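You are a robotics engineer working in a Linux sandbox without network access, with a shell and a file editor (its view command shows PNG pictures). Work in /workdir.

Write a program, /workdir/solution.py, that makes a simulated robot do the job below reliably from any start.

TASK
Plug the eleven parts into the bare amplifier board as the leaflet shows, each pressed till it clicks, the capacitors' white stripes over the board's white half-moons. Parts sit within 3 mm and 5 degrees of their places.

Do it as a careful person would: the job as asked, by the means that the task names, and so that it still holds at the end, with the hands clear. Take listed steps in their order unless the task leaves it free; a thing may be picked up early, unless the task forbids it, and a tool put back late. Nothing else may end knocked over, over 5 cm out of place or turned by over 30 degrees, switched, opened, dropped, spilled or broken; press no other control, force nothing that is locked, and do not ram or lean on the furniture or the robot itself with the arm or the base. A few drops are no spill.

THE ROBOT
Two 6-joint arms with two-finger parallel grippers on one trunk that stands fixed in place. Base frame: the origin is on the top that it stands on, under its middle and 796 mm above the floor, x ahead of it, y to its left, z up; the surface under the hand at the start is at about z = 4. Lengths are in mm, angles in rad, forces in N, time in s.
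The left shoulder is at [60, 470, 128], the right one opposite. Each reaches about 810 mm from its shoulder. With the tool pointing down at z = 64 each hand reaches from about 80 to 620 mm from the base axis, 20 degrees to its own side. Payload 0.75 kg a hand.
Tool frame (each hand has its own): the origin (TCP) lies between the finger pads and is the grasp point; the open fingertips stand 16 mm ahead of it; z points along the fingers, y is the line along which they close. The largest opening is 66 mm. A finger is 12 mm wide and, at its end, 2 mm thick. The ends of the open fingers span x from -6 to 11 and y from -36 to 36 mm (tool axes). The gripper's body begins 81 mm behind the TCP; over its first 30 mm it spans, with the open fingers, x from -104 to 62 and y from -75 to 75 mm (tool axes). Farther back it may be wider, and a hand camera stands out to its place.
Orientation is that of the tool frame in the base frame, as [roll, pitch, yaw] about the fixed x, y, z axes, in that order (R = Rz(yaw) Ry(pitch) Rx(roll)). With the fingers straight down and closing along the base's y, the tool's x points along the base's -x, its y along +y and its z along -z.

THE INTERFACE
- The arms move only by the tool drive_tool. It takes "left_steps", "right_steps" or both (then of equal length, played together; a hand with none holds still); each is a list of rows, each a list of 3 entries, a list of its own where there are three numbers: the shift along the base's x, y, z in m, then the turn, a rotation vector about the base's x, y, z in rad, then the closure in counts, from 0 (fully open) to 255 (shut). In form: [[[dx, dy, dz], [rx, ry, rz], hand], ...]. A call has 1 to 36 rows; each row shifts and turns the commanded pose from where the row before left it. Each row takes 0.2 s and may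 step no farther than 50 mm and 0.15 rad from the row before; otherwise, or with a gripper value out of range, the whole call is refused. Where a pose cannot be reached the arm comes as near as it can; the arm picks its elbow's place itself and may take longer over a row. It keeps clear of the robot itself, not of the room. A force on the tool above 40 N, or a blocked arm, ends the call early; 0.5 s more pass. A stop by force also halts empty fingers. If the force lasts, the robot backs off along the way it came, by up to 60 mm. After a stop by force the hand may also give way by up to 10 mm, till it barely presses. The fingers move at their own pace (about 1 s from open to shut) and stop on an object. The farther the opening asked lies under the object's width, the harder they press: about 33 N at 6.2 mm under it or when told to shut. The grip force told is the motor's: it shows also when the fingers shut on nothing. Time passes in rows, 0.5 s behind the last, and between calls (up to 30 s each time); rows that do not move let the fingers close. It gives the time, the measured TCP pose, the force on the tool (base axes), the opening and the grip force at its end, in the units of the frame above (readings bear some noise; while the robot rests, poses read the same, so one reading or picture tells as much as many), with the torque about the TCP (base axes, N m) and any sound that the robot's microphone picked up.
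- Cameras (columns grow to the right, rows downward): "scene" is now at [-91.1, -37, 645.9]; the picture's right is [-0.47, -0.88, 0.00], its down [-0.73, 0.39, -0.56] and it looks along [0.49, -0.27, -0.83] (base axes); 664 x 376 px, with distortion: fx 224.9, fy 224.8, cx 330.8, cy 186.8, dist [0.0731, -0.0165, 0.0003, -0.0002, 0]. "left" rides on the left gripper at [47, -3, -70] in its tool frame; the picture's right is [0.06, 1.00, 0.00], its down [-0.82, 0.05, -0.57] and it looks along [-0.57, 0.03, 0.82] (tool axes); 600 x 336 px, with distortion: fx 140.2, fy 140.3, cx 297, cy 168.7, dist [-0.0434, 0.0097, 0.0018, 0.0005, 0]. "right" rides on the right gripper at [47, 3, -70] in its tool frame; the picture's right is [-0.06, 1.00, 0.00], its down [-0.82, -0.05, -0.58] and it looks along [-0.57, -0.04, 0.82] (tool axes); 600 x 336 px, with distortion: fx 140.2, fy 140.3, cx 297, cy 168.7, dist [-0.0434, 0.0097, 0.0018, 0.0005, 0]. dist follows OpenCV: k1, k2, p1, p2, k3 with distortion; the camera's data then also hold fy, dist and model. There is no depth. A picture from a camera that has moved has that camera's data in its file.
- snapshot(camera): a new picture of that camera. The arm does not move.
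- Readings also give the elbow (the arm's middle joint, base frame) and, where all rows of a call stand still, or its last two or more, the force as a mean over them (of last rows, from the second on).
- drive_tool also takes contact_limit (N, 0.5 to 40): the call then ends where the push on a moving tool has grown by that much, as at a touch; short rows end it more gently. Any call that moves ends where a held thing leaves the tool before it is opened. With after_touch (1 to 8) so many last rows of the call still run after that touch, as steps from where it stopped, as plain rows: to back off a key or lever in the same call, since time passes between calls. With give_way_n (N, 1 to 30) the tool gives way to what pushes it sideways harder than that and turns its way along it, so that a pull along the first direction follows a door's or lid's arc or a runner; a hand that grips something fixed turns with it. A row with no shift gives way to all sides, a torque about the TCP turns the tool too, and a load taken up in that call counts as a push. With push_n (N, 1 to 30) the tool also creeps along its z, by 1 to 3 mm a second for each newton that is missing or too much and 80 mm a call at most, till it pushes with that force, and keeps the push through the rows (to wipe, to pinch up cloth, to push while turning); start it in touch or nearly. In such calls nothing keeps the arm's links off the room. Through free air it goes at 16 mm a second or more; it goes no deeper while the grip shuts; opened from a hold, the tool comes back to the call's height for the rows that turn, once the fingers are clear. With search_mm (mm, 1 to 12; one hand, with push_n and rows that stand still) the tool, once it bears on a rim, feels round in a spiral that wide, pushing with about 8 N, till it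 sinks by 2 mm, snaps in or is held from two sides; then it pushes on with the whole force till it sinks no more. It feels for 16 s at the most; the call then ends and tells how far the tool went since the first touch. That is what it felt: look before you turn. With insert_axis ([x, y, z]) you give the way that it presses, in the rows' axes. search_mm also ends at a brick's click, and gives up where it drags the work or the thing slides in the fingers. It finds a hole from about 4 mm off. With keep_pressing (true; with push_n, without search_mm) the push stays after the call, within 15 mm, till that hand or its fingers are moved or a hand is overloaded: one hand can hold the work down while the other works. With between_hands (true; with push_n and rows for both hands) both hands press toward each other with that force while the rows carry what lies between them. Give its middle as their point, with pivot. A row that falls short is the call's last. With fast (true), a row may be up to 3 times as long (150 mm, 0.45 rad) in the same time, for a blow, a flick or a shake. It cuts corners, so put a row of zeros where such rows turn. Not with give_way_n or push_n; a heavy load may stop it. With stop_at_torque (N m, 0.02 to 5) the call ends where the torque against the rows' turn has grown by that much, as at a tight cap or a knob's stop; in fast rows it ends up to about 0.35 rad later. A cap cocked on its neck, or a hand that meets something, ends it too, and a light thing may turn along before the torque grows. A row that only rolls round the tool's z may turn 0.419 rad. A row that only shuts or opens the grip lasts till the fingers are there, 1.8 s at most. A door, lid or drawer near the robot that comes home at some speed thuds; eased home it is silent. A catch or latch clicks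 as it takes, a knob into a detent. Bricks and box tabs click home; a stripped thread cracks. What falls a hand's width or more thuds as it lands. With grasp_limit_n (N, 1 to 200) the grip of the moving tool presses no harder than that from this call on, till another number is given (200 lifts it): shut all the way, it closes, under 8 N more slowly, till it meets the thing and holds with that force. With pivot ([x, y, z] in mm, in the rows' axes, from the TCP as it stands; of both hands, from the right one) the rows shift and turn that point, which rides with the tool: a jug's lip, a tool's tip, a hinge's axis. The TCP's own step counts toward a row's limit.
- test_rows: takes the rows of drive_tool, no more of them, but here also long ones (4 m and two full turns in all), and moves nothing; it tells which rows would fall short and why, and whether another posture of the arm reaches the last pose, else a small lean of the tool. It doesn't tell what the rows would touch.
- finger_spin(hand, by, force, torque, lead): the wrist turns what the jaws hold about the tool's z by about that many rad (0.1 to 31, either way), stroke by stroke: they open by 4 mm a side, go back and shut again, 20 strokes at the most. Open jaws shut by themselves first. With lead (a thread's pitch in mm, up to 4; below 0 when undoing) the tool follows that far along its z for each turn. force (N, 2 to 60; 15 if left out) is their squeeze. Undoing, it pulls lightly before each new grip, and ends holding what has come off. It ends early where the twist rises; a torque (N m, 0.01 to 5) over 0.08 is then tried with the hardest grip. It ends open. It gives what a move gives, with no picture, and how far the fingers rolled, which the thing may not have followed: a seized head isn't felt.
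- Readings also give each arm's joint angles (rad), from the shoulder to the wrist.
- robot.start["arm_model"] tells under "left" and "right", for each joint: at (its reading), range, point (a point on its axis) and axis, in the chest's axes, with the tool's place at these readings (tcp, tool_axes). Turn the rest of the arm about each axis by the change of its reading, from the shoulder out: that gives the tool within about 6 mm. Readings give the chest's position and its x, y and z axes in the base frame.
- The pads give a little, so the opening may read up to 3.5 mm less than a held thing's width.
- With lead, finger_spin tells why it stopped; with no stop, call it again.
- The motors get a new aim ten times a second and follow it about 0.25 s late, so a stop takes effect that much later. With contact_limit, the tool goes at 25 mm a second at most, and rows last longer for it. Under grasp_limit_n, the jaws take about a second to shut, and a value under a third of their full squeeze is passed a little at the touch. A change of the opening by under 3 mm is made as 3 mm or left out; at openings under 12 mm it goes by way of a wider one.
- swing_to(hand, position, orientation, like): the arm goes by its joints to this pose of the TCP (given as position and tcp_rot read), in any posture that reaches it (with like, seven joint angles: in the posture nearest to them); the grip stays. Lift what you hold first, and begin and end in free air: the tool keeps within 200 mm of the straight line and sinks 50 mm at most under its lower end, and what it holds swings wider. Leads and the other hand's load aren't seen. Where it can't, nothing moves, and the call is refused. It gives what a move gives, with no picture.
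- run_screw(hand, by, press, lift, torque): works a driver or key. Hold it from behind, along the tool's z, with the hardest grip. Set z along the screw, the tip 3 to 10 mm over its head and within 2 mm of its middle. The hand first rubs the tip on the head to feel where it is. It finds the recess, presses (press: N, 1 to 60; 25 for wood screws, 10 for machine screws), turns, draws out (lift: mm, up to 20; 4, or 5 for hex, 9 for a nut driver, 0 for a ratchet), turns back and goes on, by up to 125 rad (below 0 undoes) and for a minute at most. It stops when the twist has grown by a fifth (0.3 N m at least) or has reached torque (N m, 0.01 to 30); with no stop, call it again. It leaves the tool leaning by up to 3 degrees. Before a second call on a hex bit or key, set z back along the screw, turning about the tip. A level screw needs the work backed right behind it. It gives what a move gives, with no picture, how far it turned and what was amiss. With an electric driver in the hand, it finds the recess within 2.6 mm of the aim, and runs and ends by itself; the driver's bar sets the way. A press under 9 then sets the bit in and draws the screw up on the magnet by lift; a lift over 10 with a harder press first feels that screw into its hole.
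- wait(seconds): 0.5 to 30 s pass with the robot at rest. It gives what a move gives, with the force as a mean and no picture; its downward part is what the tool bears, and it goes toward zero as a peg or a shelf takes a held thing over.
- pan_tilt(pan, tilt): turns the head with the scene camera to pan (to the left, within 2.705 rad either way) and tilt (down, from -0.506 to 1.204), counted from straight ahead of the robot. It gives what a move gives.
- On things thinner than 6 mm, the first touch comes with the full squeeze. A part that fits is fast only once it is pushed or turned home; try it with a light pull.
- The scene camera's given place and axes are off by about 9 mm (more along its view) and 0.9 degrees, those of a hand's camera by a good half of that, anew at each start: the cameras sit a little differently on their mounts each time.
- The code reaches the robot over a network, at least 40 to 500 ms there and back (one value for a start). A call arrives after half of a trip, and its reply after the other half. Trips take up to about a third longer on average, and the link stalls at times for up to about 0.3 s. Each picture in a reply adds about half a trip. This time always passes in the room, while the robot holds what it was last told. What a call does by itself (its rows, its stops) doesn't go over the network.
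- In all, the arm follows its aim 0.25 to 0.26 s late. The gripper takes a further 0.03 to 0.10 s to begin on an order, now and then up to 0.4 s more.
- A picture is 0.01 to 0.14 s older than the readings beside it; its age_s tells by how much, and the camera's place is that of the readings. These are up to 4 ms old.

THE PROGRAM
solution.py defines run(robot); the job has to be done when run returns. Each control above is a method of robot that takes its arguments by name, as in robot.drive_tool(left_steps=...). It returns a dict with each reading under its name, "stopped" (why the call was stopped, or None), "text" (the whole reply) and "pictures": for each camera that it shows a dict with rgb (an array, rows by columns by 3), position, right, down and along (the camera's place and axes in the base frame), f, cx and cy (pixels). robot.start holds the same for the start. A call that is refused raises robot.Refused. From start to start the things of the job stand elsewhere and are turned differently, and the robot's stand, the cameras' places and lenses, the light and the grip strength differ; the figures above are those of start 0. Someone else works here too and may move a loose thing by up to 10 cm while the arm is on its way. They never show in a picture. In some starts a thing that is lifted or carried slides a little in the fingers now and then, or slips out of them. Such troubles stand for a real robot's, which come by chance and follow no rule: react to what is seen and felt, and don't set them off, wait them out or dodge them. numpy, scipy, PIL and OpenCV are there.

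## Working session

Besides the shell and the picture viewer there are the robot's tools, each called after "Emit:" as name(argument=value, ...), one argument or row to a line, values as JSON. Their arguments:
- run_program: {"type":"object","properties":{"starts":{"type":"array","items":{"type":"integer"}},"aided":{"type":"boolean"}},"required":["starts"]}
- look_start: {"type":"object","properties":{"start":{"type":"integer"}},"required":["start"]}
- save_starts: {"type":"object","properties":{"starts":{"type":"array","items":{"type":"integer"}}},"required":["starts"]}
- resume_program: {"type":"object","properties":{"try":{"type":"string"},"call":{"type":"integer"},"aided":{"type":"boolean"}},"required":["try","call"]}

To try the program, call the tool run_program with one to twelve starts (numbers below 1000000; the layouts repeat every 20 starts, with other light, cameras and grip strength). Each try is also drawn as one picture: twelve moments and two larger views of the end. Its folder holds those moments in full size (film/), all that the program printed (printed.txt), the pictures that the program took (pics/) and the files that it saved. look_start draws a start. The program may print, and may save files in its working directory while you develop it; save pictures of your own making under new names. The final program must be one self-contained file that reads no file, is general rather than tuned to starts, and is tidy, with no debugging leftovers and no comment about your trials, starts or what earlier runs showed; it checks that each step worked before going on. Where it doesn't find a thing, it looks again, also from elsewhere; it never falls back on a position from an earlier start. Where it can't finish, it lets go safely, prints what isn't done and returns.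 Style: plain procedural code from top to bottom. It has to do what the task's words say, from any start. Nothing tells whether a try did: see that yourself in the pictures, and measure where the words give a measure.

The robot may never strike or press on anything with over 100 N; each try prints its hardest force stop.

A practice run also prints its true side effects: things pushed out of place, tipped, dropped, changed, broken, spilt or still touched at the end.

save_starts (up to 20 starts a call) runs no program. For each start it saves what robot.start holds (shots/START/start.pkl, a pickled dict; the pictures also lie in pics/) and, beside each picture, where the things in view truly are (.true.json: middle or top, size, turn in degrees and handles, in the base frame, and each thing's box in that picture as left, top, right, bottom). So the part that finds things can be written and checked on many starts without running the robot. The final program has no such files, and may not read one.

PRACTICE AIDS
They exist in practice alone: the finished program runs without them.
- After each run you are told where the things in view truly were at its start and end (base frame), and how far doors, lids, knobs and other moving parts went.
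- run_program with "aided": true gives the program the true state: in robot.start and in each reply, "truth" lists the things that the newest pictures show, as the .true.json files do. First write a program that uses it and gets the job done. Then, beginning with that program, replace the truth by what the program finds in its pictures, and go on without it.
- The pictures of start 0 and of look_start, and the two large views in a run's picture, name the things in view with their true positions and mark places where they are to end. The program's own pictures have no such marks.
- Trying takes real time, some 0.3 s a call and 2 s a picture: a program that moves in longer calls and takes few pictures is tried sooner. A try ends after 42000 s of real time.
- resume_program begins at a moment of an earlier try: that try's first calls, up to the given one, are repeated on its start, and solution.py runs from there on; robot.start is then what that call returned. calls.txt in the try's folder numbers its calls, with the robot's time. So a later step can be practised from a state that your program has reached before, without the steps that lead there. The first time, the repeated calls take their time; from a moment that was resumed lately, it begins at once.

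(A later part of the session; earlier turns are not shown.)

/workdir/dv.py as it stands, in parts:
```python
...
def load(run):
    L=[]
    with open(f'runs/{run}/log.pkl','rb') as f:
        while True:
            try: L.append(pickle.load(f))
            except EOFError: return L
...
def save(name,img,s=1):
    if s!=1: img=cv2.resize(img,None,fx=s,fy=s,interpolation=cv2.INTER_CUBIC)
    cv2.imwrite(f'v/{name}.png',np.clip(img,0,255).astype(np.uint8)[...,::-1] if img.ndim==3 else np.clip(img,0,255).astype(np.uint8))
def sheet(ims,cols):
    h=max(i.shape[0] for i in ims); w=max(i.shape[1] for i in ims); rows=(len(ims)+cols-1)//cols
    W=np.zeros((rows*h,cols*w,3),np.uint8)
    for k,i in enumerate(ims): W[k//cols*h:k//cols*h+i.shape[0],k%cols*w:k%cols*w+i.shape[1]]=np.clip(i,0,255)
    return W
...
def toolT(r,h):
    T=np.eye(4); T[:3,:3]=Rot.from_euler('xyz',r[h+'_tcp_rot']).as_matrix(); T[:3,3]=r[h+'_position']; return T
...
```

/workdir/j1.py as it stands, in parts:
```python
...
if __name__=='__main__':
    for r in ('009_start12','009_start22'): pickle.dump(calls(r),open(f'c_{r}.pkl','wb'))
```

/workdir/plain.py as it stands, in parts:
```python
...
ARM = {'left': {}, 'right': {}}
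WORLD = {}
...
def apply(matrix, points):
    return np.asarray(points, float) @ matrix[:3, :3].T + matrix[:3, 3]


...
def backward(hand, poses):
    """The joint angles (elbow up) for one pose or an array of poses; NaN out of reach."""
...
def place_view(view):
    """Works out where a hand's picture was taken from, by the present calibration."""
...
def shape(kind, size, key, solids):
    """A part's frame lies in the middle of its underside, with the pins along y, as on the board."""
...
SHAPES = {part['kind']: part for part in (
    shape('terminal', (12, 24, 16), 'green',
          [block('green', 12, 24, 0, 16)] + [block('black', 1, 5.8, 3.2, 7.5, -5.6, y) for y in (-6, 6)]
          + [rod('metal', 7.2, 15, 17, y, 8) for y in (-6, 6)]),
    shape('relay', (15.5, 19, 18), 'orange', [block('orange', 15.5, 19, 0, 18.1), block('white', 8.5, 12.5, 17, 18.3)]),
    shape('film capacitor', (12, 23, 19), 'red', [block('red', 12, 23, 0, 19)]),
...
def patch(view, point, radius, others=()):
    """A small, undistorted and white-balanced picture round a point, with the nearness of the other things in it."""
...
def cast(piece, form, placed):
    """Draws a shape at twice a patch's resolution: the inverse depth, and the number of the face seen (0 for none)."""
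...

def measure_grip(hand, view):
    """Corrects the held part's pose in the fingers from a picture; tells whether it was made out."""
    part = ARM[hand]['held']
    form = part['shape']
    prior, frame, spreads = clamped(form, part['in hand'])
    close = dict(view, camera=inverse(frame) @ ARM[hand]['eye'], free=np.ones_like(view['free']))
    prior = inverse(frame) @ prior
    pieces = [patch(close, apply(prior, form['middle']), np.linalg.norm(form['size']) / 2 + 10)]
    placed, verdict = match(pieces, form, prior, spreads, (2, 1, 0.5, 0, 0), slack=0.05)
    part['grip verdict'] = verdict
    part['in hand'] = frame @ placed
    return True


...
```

View /workdir/runs/009_start22/film.png

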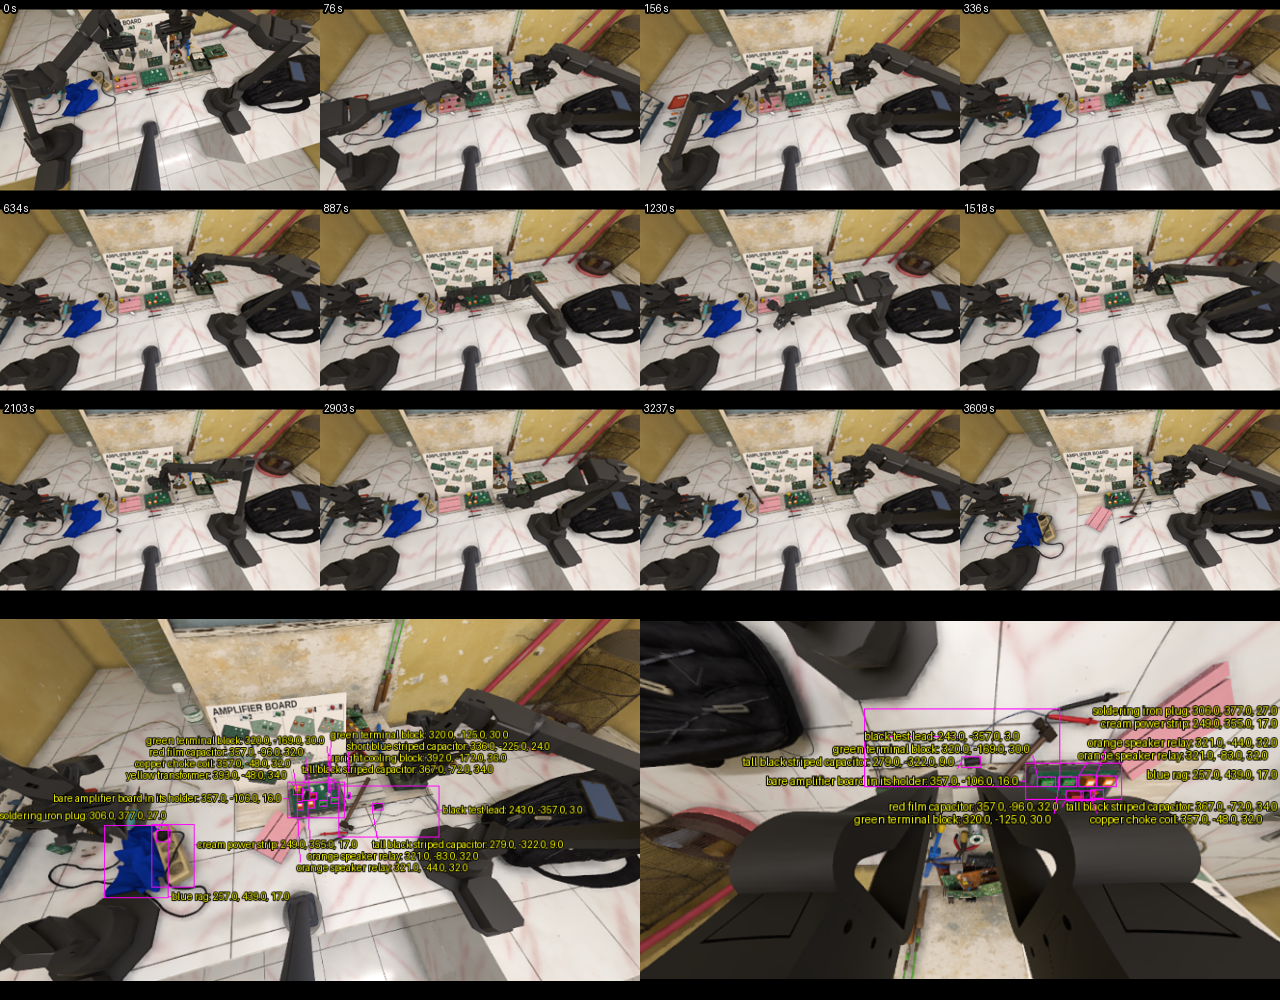

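```bash
cd /workdir && awk '$1>1400' runs/009_start22/trace.txt | grep "> pick\|< inspect\|measure_grip\|> put\|tall @T.*[0-9]$\|op [0-9.]*$" | grep -v "set_opening.*[1-9][0-9.]* =" | sed 's/  */ /g' | cut -c1-110 | tail -22
cat > st.py <<'E'
import pickle, numpy as np, cv2, plain as S
from dv import save, sheet
np.set_printoptions(precision=2,suppress=True,linewidth=200)
def states(run):
    out=[]
    with open(f'runs/{run}/states.pkl','rb') as f:
        while True:
            try: out.append(pickle.load(f))
            except EOFError: return out
def pics(run):
    """call number -> (hand, picture, joints, opening)"""
    from dv import toolT
    out={}; i=0; last=None
    with open(f'runs/{run}/log.pkl','rb') as f:
        while True:
            try: n,k,o=pickle.load(f)
            except EOFError: return out
            i+=1
            if 'left_position' in o: last=o
            if n=='snapshot' and k['camera']!='scene':
                h=k['camera']; p=o['pictures'][h]; out[i]=dict({a:p[a] for a in ('rgb','f','fy','cx','cy','dist')},hand=h,joints=S.backward(h,toolT(last,h)),opening=last[h+'_opening'],n=i)
def enter(st,heights=None):
    tag,n,A,W,H=pickle.loads(pickle.dumps(st))
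    for h in S.HANDS:
        rays=S.ARM[h].get('rays'); S.ARM[h]=A[h]
        if rays is not None: S.ARM[h]['rays']=rays
    S.WORLD.clear(); S.WORLD.update(W)
    for p in W['parts']: p['shape']=S.SHAPES[p['shape']['kind']]
    if H is not None or heights is not None: S.WORLD['heights']=(H if H is not None else heights).astype(np.float32)
def view(P,n): return S.place_view(dict(P[n]))
def newrun():
    for h in S.HANDS: S.ARM[h].pop('rays',None)
def model(piece,form,placed):
    near,lab=S.cast(piece,form,placed); im=cv2.resize(np.clip(piece['colours']*220,0,255).astype(np.uint8),None,fx=4,fy=4,interpolation=cv2.INTER_CUBIC)
    lab=cv2.resize(lab.astype(np.uint8),im.shape[:2],interpolation=cv2.INTER_NEAREST); names=np.array([0]+[k+1 for k,s in enumerate(form['solids']) for _ in s['faces']])
    g=lab if len(form['solids'][0]['faces'])<8 else names[lab]
    e=(g!=np.roll(g,1,0))|(g!=np.roll(g,1,1)); o=im.copy(); o[e]=(255,0,255); return im,o
E
cat > g1.py <<'E'
from st import *
ims=[]
for run,ns in (('009_start12',(101,105,143,334,633)),('009_start22',(283,684,972,1087,1053))):
    newrun(); ST=states(run); P=pics(run); G=[s for s in ST if s[0]=='measure_grip']
    for n in ns:
        k=int(np.argmin([abs(s[1]-n) for s in G])); k0=k
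        while G[k0-1][1]>G[k0][1]-4 and k0>0: k0-=1
        enter(G[k0]); h=[h for h in S.HANDS if S.ARM[h]['held']][0]; first=S.ARM[h]['held']['in hand']
        enter(G[k]); v=view(P,G[k][1]); f=S.ARM[h]['held']['shape']
        close=dict(v,camera=S.ARM[h]['eye'],free=np.ones_like(v['free']))
        pc=S.patch(close,S.apply(first,f['middle']),np.linalg.norm(f['size'])/2+6)
        ims.append(cv2.resize(model(pc,f,first)[1],(300,300),interpolation=cv2.INTER_AREA))
save('a',sheet(ims,5))
E
python g1.py
```

```text
1564 3415.8 > put right slotT[ 387. -284. 15.4]/0/0
1566 3418.1 - measure_grip right view = True [-0. 0.2 2.5] [ 2.1 0.3 -1.7] op 14.3 g0.80 m0.65 n784
1566 3418.1 > put right slotT[ 387.2 -309.2 15.4]/0/0
1568 3419.6 - measure_grip right view = True [-0.4 -0.1 2. ] [ 3.3 -0.3 -2.7] op 14.3 g0.91 m0.66 n760
1582 3458.1 < inspect = [4] tall @T[ 387.5 -313.6 27.3]/97/-63? merit 0.88
1582 3458.1 > pick tall @T[ 387.5 -313.6 27.3]/97/-63? right T[-7.8 0.6 29.9]/134/175 18.00
1585 3469.6 - refit tall @T[ 387. -315.1 27.5]/97/-69? [view] = True [-0.5 -1.4 0.2] [-0.8 0.3 -1.1] g1.41 m0.
1587 3471.2 - refit tall @T[ 387.2 -317.3 27.9]/98/-76? [view] = True [ 0.1 -2.3 0.4] [-1.5 0.7 -1.7] g1.84 m0
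1598 3495.8 < inspect = [view view] tall @T[ 386.6 -318.5 27.4]/93/-125 merit 1.09
1598 3495.8 > pick tall @T[ 386.6 -318.5 27.4]/93/-125 right T[-0.5 6.1 29.9]/134/94 18.00
1601 3505.0 - refit tall @T[ 386.4 -320.8 27.4]/94/-127 [view] = True [-0.2 -2.3 0. ] [-0.4 0. -1.3] g2.41 m0.
1603 3506.4 - refit tall @T[ 388.3 -322.2 27.8]/94/-126 [view] = True [ 1.9 -1.4 0.4] [-0.3 -0.6 0.9] g2.84 m0
1618 3532.8 < inspect = [view view] tall @T[ 381.5 -315.5 29. ]/100/-132 merit 1.32
1618 3532.8 > pick tall @T[ 381.5 -315.5 29. ]/100/-132 right T[-0.1 12. 22.4]/89/-89 18.00
1621 3541.7 - refit tall @T[ 381. -317.1 29. ]/100/-132 [view] = True [-0.5 -1.7 0. ] [-0.3 0.5 -0.4] g2.79 m0
1623 3543.1 - refit tall @T[ 381.5 -317.8 28.8]/99/-132 [view] = True [ 0.4 -0.7 -0.2] [-0. 0.4 0.2] g2.74 m0.
1626 3548.0 - set_opening right 0 = op 11.8
1636 3582.2 < inspect = [view view view] tall @T[ 369.9 -305.9 27.2]/99/-132 merit 1.04
1636 3582.2 > pick tall @T[ 369.9 -305.9 27.2]/99/-132 right T[-0.4 10.7 12.6]/75/92 18.00
1639 3596.4 - refit tall @T[ 369.6 -307.6 27.4]/99/-132 [view] = True [-0.2 -1.6 0.2] [-0.8 0.7 0.1] g2.26 m0.
1641 3597.8 - refit tall @T[ 369.9 -308.5 27.1]/99/-132 [view] = True [ 0.2 -0.9 -0.3] [-0.2 0.4 -0.4] g2.32 m
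1644 3602.1 - set_opening right 0 = op 11.5
```

View /workdir/v/a.png

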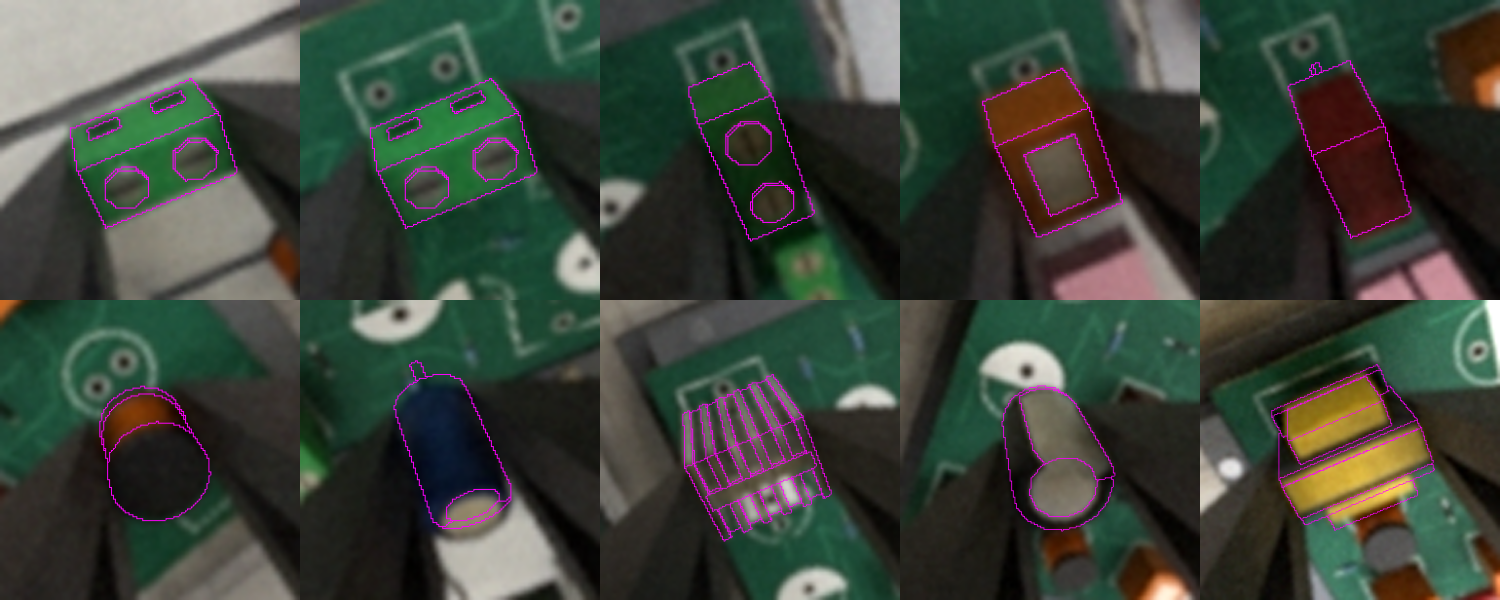

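```bash
cd /workdir; ls; wc -l src/*.py devlog.py
```

```text
brd.py
build.sh
c_009_start12.pkl
c_009_start22.pkl
crop.py
devlog.py
ds.py
dv.py
e2.py
e3.py
e4.py
exp1.py
exp2.py
exp3.py
exp4.py
exp_head.py
g1.py
j1.py
kin.py
mover.py
o1.txt
o2.txt
obs.pkl
pics
plain.py
runs
shots
solution.py
src
st.py
start0
t1.py
t10.py
t11.py
t12.py
t13.py
t14.py
t15.py
t16.py
t17.py
t18.py
t19.py
t2.py
t20.py
t21.py
t22.py
t23.py
t3.py
t4.py
t5.py
t6.py
t7.py
t8.py
t9.py
ts.pkl
v
w22.pkl
w24.pkl
w28.pkl
w31.pkl
w40.pkl
w43.pkl
  196 src/10_base.py
  221 src/20_move.py
  357 src/30_see.py
  212 src/40_shapes.py
  479 src/50_find.py
  146 src/60_plan.py
  198 src/65_handle.py
   97 src/70_main.py
   82 devlog.py
 1988 total
```

```bash
cd /workdir; cat src/00* src/10_base.py src/20_move.py 2>/dev/null
```

```text
"""Plugs the eleven parts into the amplifier board, in the order of the leaflet.

Lengths are in mm, poses are 4x4 matrices, and the world frame is the robot's base frame.
"""
import heapq
import itertools

import cv2
import numpy as np
from scipy.ndimage import map_coordinates
from scipy.spatial import ConvexHull
from scipy.spatial.transform import Rotation

HANDS = ('left', 'right')
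ARM = {'left': {}, 'right': {}}
WORLD = {}


# ---------------------------------------------------------------- geometry

def pose(position=(0, 0, 0), turn=(0, 0, 0)):
    """The pose with this position and rotation vector."""
    matrix = np.eye(4)
    matrix[:3, :3] = cv2.Rodrigues(np.array(turn, float))[0]
    matrix[:3, 3] = position
    return matrix


def shift(x=0.0, y=0.0, z=0.0):
    matrix = np.eye(4)
    matrix[:3, 3] = x, y, z
    return matrix


def turn(axis, degrees):
    return pose(turn=np.eye(3)['xyz'.index(axis)] * np.radians(degrees))


def inverse(matrix):
    result = np.eye(4)
    result[:3, :3] = matrix[:3, :3].T
    result[:3, 3] = -matrix[:3, :3].T @ matrix[:3, 3]
    return result


def twist(matrix):
    """Position and rotation vector of a pose."""
    return np.r_[matrix[:3, 3], Rotation.from_matrix(matrix[:3, :3]).as_rotvec()]


def nudge(values):
    return pose(values[:3], values[3:6])


def apply(matrix, points):
    return np.asarray(points, float) @ matrix[:3, :3].T + matrix[:3, 3]


def blend(first, second, share):
    """The pose this share of the way from the first to the second."""
    return first @ nudge(twist(inverse(first) @ second) * share)


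def heading(matrix):
    return np.degrees(np.arctan2(matrix[1, 0], matrix[0, 0]))


def corners(xs, ys, zs):
    return np.array(list(itertools.product(xs, ys, zs)), float)


def fit(residuals, start, rounds):
    """Gauss-Newton on unknowns that are scaled to about one."""
    values = np.array(start, float)
    for _ in range(rounds):
        misfit = residuals(values)
        slopes = np.array([residuals(values + step) - misfit for step in np.eye(len(values)) * 1e-3]).T * 1e3
        weights = 1 / np.sqrt(1 + (misfit / 3) ** 2)
        values -= np.linalg.lstsq(slopes * weights[:, None], misfit * weights, rcond=None)[0]
    return values


# ---------------------------------------------------------------- the arms' kinematics

SIDE = {'left': 1, 'right': -1}
DOWN = turn('y', 180)
JOINT_AXES = (2, 1, 1, 2, 1, 2)
LINKS = np.array([[0, 0, 0], [0, 0, 0], [59.55, 0, 300], [0, 0, 200], [0, 0, 100], [0, 0, 95]])
TOOL_LENGTH = 104.7
JOINT_LOW = np.array([-2.9, -1.7, 0.42, -2.9, 0.2, -2.9])
JOINT_HIGH = np.array([2.9, 1.15, 2.9, 2.9, 2.12, 2.9])
JOINT_PLAY = np.array([2.5, 11.5, 8, 3.5, 3.5, 3.5]) / 1000
JOINT_STIFFNESS = np.array([200, 270, 227, 200, 200, 200]) * 1000  # N mm a rad
# Expected size of an arm's errors: joint zeros, shoulder pose, finger pose, and sag of the two wrist joints.
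ARM_ERRORS = np.r_[[0.025] * 6, [2.0] * 3, [0.005] * 3, [0.7] * 3, [0.005] * 3, [0.004] * 2]


def shoulder(hand):
    return shift(60, 470 * SIDE[hand], 128)


def forward(hand, joints):
    """The tool's pose as the motors read it."""
    matrix = shoulder(hand)
    for link, axis, angle in zip(LINKS, JOINT_AXES, joints):
        step = shift(*link)
        a, b = (axis + 1) % 3, (axis + 2) % 3
        step[a, a] = step[b, b] = np.cos(angle)
        step[b, a] = np.sin(angle)
        step[a, b] = -step[b, a]
        matrix = matrix @ step
    return matrix @ shift(z=TOOL_LENGTH)


def backward(hand, poses):
    """The joint angles (elbow up) for one pose or an array of poses; NaN out of reach."""
    wrist = poses[..., :3, 3] - (LINKS[5, 2] + TOOL_LENGTH) * poses[..., :3, 2] - shoulder(hand)[:3, 3]
    upper, lower = np.linalg.norm(LINKS[2]), LINKS[3, 2] + LINKS[4, 2]
    kink = np.arctan2(LINKS[2, 0], LINKS[2, 2])
    span = np.linalg.norm(wrist, axis=-1)
    span = np.where((span < upper + lower) & (span > 50), span, np.nan)
    waist = np.arctan2(wrist[..., 1], wrist[..., 0])
    lift = np.arccos(wrist[..., 2] / span) - np.arccos((upper**2 + span**2 - lower**2) / (2 * upper * span)) - kink
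    elbow = np.arccos((span**2 - upper**2 - lower**2) / (2 * upper * lower)) + kink
    cw, sw, cp, sp = np.cos(waist), np.sin(waist), np.cos(lift + elbow), np.sin(lift + elbow)
    forearm = np.stack([np.stack([cw * cp, sw * cp, -sp], -1), np.stack([-sw, cw, 0 * sw], -1),
                        np.stack([cw * sp, sw * sp, cp], -1)], -2)
    m = forearm @ poses[..., :3, :3]
    return np.stack([waist, lift, elbow, np.arctan2(m[..., 1, 2], m[..., 0, 2]),
                     np.arccos(np.clip(m[..., 2, 2], -1, 1)), np.arctan2(m[..., 2, 1], -m[..., 2, 0])], -1)


def sag(joints, errors):
    """How far the joints truly stand from their readings."""
    pitch, roll, bend = joints[..., 1] + joints[..., 2], joints[..., 3], joints[..., 4]
    result = np.zeros(joints.shape) + errors[:6]
    result[..., 3] -= errors[18] * np.sin(pitch) * np.sin(roll) * np.sin(bend)
    result[..., 4] += errors[19] * (np.sin(pitch) * np.cos(roll) * np.cos(bend) + np.cos(pitch) * np.sin(bend))
    return result


def mounting(hand, errors):
    return shoulder(hand) @ nudge(errors[6:12]) @ inverse(shoulder(hand))


def tool_pose(hand, joints=None, errors=None):
    """Where the fingers truly are."""
    joints = ARM[hand]['joints'] if joints is None else joints
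    errors = ARM[hand]['errors'] if errors is None else errors
    return mounting(hand, errors) @ forward(hand, joints + sag(joints, errors)) @ nudge(errors[12:18])


def joints_for(hand, poses):
    """The readings at which the fingers truly have these poses."""
    errors = ARM[hand]['errors']
    joints = backward(hand, inverse(mounting(hand, errors)) @ poses @ inverse(nudge(errors[12:18])))
    return joints - sag(joints, errors)


def reachable(joints, margin=0.0):
    return np.all((joints > JOINT_LOW + margin) & (joints < JOINT_HIGH - margin), axis=-1)


# ---------------------------------------------------------------- the gripper's shape

TIP = np.array([3.4, 0, 16])
WIDEST = 66.0
# Sections through one finger: z, x from and to, and y from and to (counted from half the opening).
FINGER = np.array([[16, -1.4, 8.2, 0, 2.1], [-22, -15.4, 16.1, 4, 18.3], [-45, -24, 26, 6.3, 29], [-60, -30, 27, 7, 33]])
# Boxes round the rail, the mount on the far side, the camera and the wrist.
GRIPPER_BOXES = (((-32, 32), (-77, 77), (-110, -78)), ((-106, -30), (-27, 27), (-135, -100)),
                 ((34, 65), (-16, 16), (-94, -63)), ((-40, 40), (-42, 42), (-230, -110)))


def finger_section(section, opening, side):
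    z, x0, x1, y0, y1 = section
    return corners((x0, x1), (side * (opening / 2 + y0), side * (opening / 2 + y1)), [z])


def finger_points(opening):
    """Points on the surface of both fingers."""
    points = []
    for z in (16, 13, 10, 6, 1, -5, -13, -22, -33, -45, -60):
        x0, x1, y0, y1 = (np.interp(-z, -FINGER[:, 0], FINGER[:, k]) for k in range(1, 5))
        ys = opening / 2 + np.array([y0, y1])
        points.append(corners(np.linspace(x0, x1, 3 if z > 0 else 4), np.r_[ys, -ys], [z]))
    return np.concatenate(points)


def body_points():
    grids = [[np.linspace(low, high, 2 + int((high - low) / step)) for (low, high), step in zip(box, (20, 20, 70))]
             for box in GRIPPER_BOXES]
    return np.concatenate([corners(*grid) for grid in grids])


BODY_POINTS = body_points()


# ---------------------------------------------------------------- moving

def listen(reply):
    WORLD['heard'] += [sound for sound in ('snap', 'pop') if sound in str(reply.get('heard'))]
    return reply


def read(reply):
    """Takes over the readings of a reply."""
    for hand in HANDS:
        matrix = pose(reply[hand + '_position'], Rotation.from_euler('xyz', reply[hand + '_tcp_rot']).as_rotvec())
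        ARM[hand].update(joints=backward(hand, matrix), opening=reply[hand + '_opening'])
    return listen(reply)


def swing(hand, goal):
    """Moves by the joints to a pose as the motors read it, which also leaves their aim known."""
    aim, mirror = backward(hand, goal), -SIDE[hand]
    like = np.insert(aim * [mirror, 1, 1, mirror, 1, mirror], 2, 0)
    read(WORLD['robot'].swing_to(hand=hand, position=goal[:3, 3].tolist(), like=like.tolist(),
                                 orientation=Rotation.from_matrix(goal[:3, :3]).as_euler('xyz').tolist()))
    ARM[hand].update(aim=aim, lead=np.zeros(6))


def drive(hand, aims, speed=40.0, rest=0, **options):
    """Sends the motors' aim through these joint angles, at so many mm a row, and rests for some rows."""
    arm = ARM[hand]
    rows, last = [], forward(hand, arm['aim'])
    for aim in aims:
        change = aim - arm['aim']
        length = np.linalg.norm(forward(hand, aim)[:3, 3] - last[:3, 3])
        count = int(max(length / speed, np.linalg.norm(change) / min(0.12, speed / 200))) + 1
        while True:
            poses = [last] + [forward(hand, arm['aim'] + change * (k + 1) / count) for k in range(count)]
            steps = [(b[:3, 3] - a[:3, 3], twist(b @ inverse(a))[3:]) for a, b in zip(poses, poses[1:])]
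            if all(np.linalg.norm(move) < 49 and np.linalg.norm(spin) < 0.147 for move, spin in steps):
                break
            count += 1
        rows += [[(move / 1000).tolist(), spin.tolist(), arm['closure']] for move, spin in steps]
        arm['aim'], last = aim, poses[-1]
    rows += [[[0, 0, 0], [0, 0, 0], arm['closure']]] * rest
    for first in range(0, len(rows), 36):
        reply = read(WORLD['robot'].drive_tool(**{hand + '_steps': rows[first:first + 36]}, **options))
        if reply['stopped']:
            arm['aim'] = arm['joints'].copy()
            arm['lead'] = np.zeros(6)
            break
    return reply


def follow(hand, path, speed=40.0, rest=1, free=True):
    """Takes the joints through a path. The aim runs ahead of each joint by the play that its friction leaves.

    In free air, what the joints miss by is learned as their bias.
    """
    arm = ARM[hand]
    aims, last, moved = [], arm['joints'], np.zeros(6, bool)
    for joints in path:
        change = joints - last
        moving = np.abs(change) > 0.0004
        lead = np.where(moving, np.sign(change) * JOINT_PLAY, arm['lead'])
        if np.abs(lead - arm['lead']).max() > 0.01 and speed < 30:
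            aims.append(last + lead + arm['bias'])
        aims.append(joints + lead + arm['bias'])
        arm['lead'], last = lead, joints
        moved = np.abs(change) > 0.02 if len(path) == 1 else moved | (np.abs(change) > 0.02)
    reply = drive(hand, aims, speed, rest)
    if free and not reply['stopped']:
        arm['bias'] = arm['bias'] + np.clip(last - arm['joints'], -0.03, 0.03) * np.where(moved, 0.7, 0.4)
    return reply


def line(hand, goal, start=None):
    """Joint angles along the straight way to a pose."""
    start = tool_pose(hand) if start is None else start
    step = twist(inverse(start) @ goal)
    count = int(max(np.linalg.norm(step[:3]) / 20, np.linalg.norm(step[3:]) / 0.1)) + 1
    return joints_for(hand, np.array([blend(start, goal, (k + 1) / count) for k in range(count)]))


def inch(hand, change, speed=20.0, rest=0):
    """Turns some joints a little and leaves the aim of the others alone."""
    arm = ARM[hand]
    moving = np.abs(change) > 0.0007
    lead = np.where(moving, np.sign(change) * JOINT_PLAY, arm['lead'])
    aim = arm['aim'] + change * moving + lead - arm['lead']
    arm['lead'] = lead
    return drive(hand, [aim], speed, rest)


def jacobian(hand, point):
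    """How a point of the tool moves, and how the tool turns, with each joint."""
    joints, tool = ARM[hand]['joints'], tool_pose(hand)
    moved = [tool_pose(hand, joints + step) for step in np.eye(6) * 1e-4]
    return np.array([np.r_[apply(other, point) - apply(tool, point), twist(other @ inverse(tool))[3:]]
                     for other in moved]).T * 1e4


def landing(hand, goal, point):
    """The turns of the shoulder and the wrist's joints that bring a point of the tool, and its yaw, to a pose."""
    tool, change = tool_pose(hand), np.zeros(6)
    miss = np.r_[apply(goal, point) - apply(tool, point), twist(goal @ inverse(tool))[5]]
    change[[1, 3, 4, 5]] = np.linalg.solve(jacobian(hand, point)[np.ix_([0, 1, 2, 5], [1, 3, 4, 5])], miss)
    return change


def trim(hand, goal, point, tolerance):
    """Corrects with the wrist, which has least play, till lowering the shoulder alone would reach the pose."""
    for _ in range(6):
        change = landing(hand, goal, point) * [0, 0, 0, 1, 1, 1]
        miss = jacobian(hand, point) @ change
        if np.hypot(*miss[:2]) < tolerance and abs(miss[5]) < 0.012:
            return
        change[5] *= abs(miss[5]) > 0.004
        inch(hand, np.clip(change, -0.05, 0.05) * 0.9)


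def bear(hand, point, force):
    """Has a point of the tool push straight down with a force; with none, the joints go slack where they are."""
    arm = ARM[hand]
    wind = -force * jacobian(hand, point)[2] / JOINT_STIFFNESS
    arm['lead'] = np.clip(wind, -JOINT_PLAY, JOINT_PLAY)
    return drive(hand, [arm['joints'] + arm['bias'] + wind + arm['lead']], 6, rest=1)


def set_opening(hand, opening):
    ARM[hand]['closure'] = int(round(np.clip(255 * (1 - opening / WIDEST), 0, 255)))
    return drive(hand, [], rest=1)


# ---------------------------------------------------------------- keeping clear

CELL = 1.5
MAP_ORIGIN = np.array([0.0, -660.0])
MAP_SHAPE = (440, 880)


def cells(points):
    return (np.asarray(points)[..., :2] - MAP_ORIGIN) / CELL


def raise_map(heights, points):
    """Enters a convex thing into a height map."""
    outline = cv2.convexHull(np.round(cells(points)[:, ::-1] * 16).astype(np.int32))
    mask = cv2.fillConvexPoly(np.zeros(MAP_SHAPE, np.uint8), outline, 1, shift=4) > 0
    heights[mask] = np.maximum(heights[mask], points[:, 2].max())


def headroom(heights, poses, points):
    """The least height of the points over the map, for one pose or an array of poses."""
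    world = (poses[..., :3, :3] @ points.T + poses[..., :3, 3:]).astype(np.float32)
    rows = np.clip((world[..., 0, :] - MAP_ORIGIN[0]) / CELL + 0.5, 0, MAP_SHAPE[0] - 1).astype(int)
    columns = np.clip((world[..., 1, :] - MAP_ORIGIN[1]) / CELL + 0.5, 0, MAP_SHAPE[1] - 1).astype(int)
    return (world[..., 2, :] - heights[rows, columns]).min(-1)


def widened(heights, margin):
    size = 2 * int(round(abs(margin) / CELL)) + 1
    return (cv2.dilate if margin > 0 else cv2.erode)(heights, cv2.getStructuringElement(cv2.MORPH_ELLIPSE, (size, size)))


def hand_points(hand):
    """Points on the gripper and on what it holds."""
    points = [finger_points(ARM[hand]['opening']), BODY_POINTS]
    part = ARM[hand]['held']
    if part is not None:
        points.append(apply(part['in hand'], part['shape']['hull']))
    return np.concatenate(points)


def route(hand, goal):
    """A path of joint angles to a pose that keeps well above everything, or None."""
    heights, points = widened(height_map(), 10), hand_points(hand)
    start, best = tool_pose(hand), None
    for lift, back in ((0, 0), (25, 0), (50, 0), (80, 0), (50, 50), (80, 50), (80, 110), (130, 110)):
        level = min(start[2, 3], goal[2, 3]) + lift
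        raised = [shift(-back, 0, max(0, level - end[2, 3])) @ end for end in (start, goal)]
        stops = [joints_for(hand, end) for end in raised]
        if not reachable(np.array(stops)).all():
            continue
        count = int(np.abs(stops[1] - stops[0]).max() / 0.04) + 2
        between = np.array([tool_pose(hand, joints) for joints in np.linspace(*stops, count)])
        room = headroom(heights, between, points).min()
        path = list(line(hand, raised[0])) if np.abs(raised[0] - start).max() > 1 else []
        path += [stops[1]] + (list(line(hand, goal, raised[1])) if np.abs(raised[1] - goal).max() > 1 else [])
        if np.isfinite(path).all() and (best is None or room > best[0]):
            best = room, path
            if room > 12:
                break
    return best[1] if best is not None and best[0] > 4 else None


def travel(hand, goal):
    """Goes to a pose through free air, by way of the parking pose if need be; tells whether it got there."""
    path = route(hand, goal)
    if path is None and not np.array_equal(goal, parking_pose(hand)) and park(hand):
        path = route(hand, goal)
    return path is not None and not follow(hand, path, rest=2)['stopped']


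def over(hand, goal, least):
    """The pose over a goal, by so many mm at least, at which the hand is clear of everything."""
    needed = 14 - headroom(widened(height_map(), 10), goal, hand_points(hand))
    options = [shift(z=height) @ goal for height in np.linspace(max(needed, least), least, 5)]
    return next((option for option in options if reachable(joints_for(hand, option), 0.02)), options[-1])


def rise(hand, least=20.0):
    """Takes a hand straight up into free air."""
    path = line(hand, over(hand, tool_pose(hand), least))
    return follow(hand, path[reachable(path)], 12)


def parking_pose(hand):
    return shift(210, 350 * SIDE[hand], 230) @ DOWN


def park(hand):
    return travel(hand, parking_pose(hand))
```

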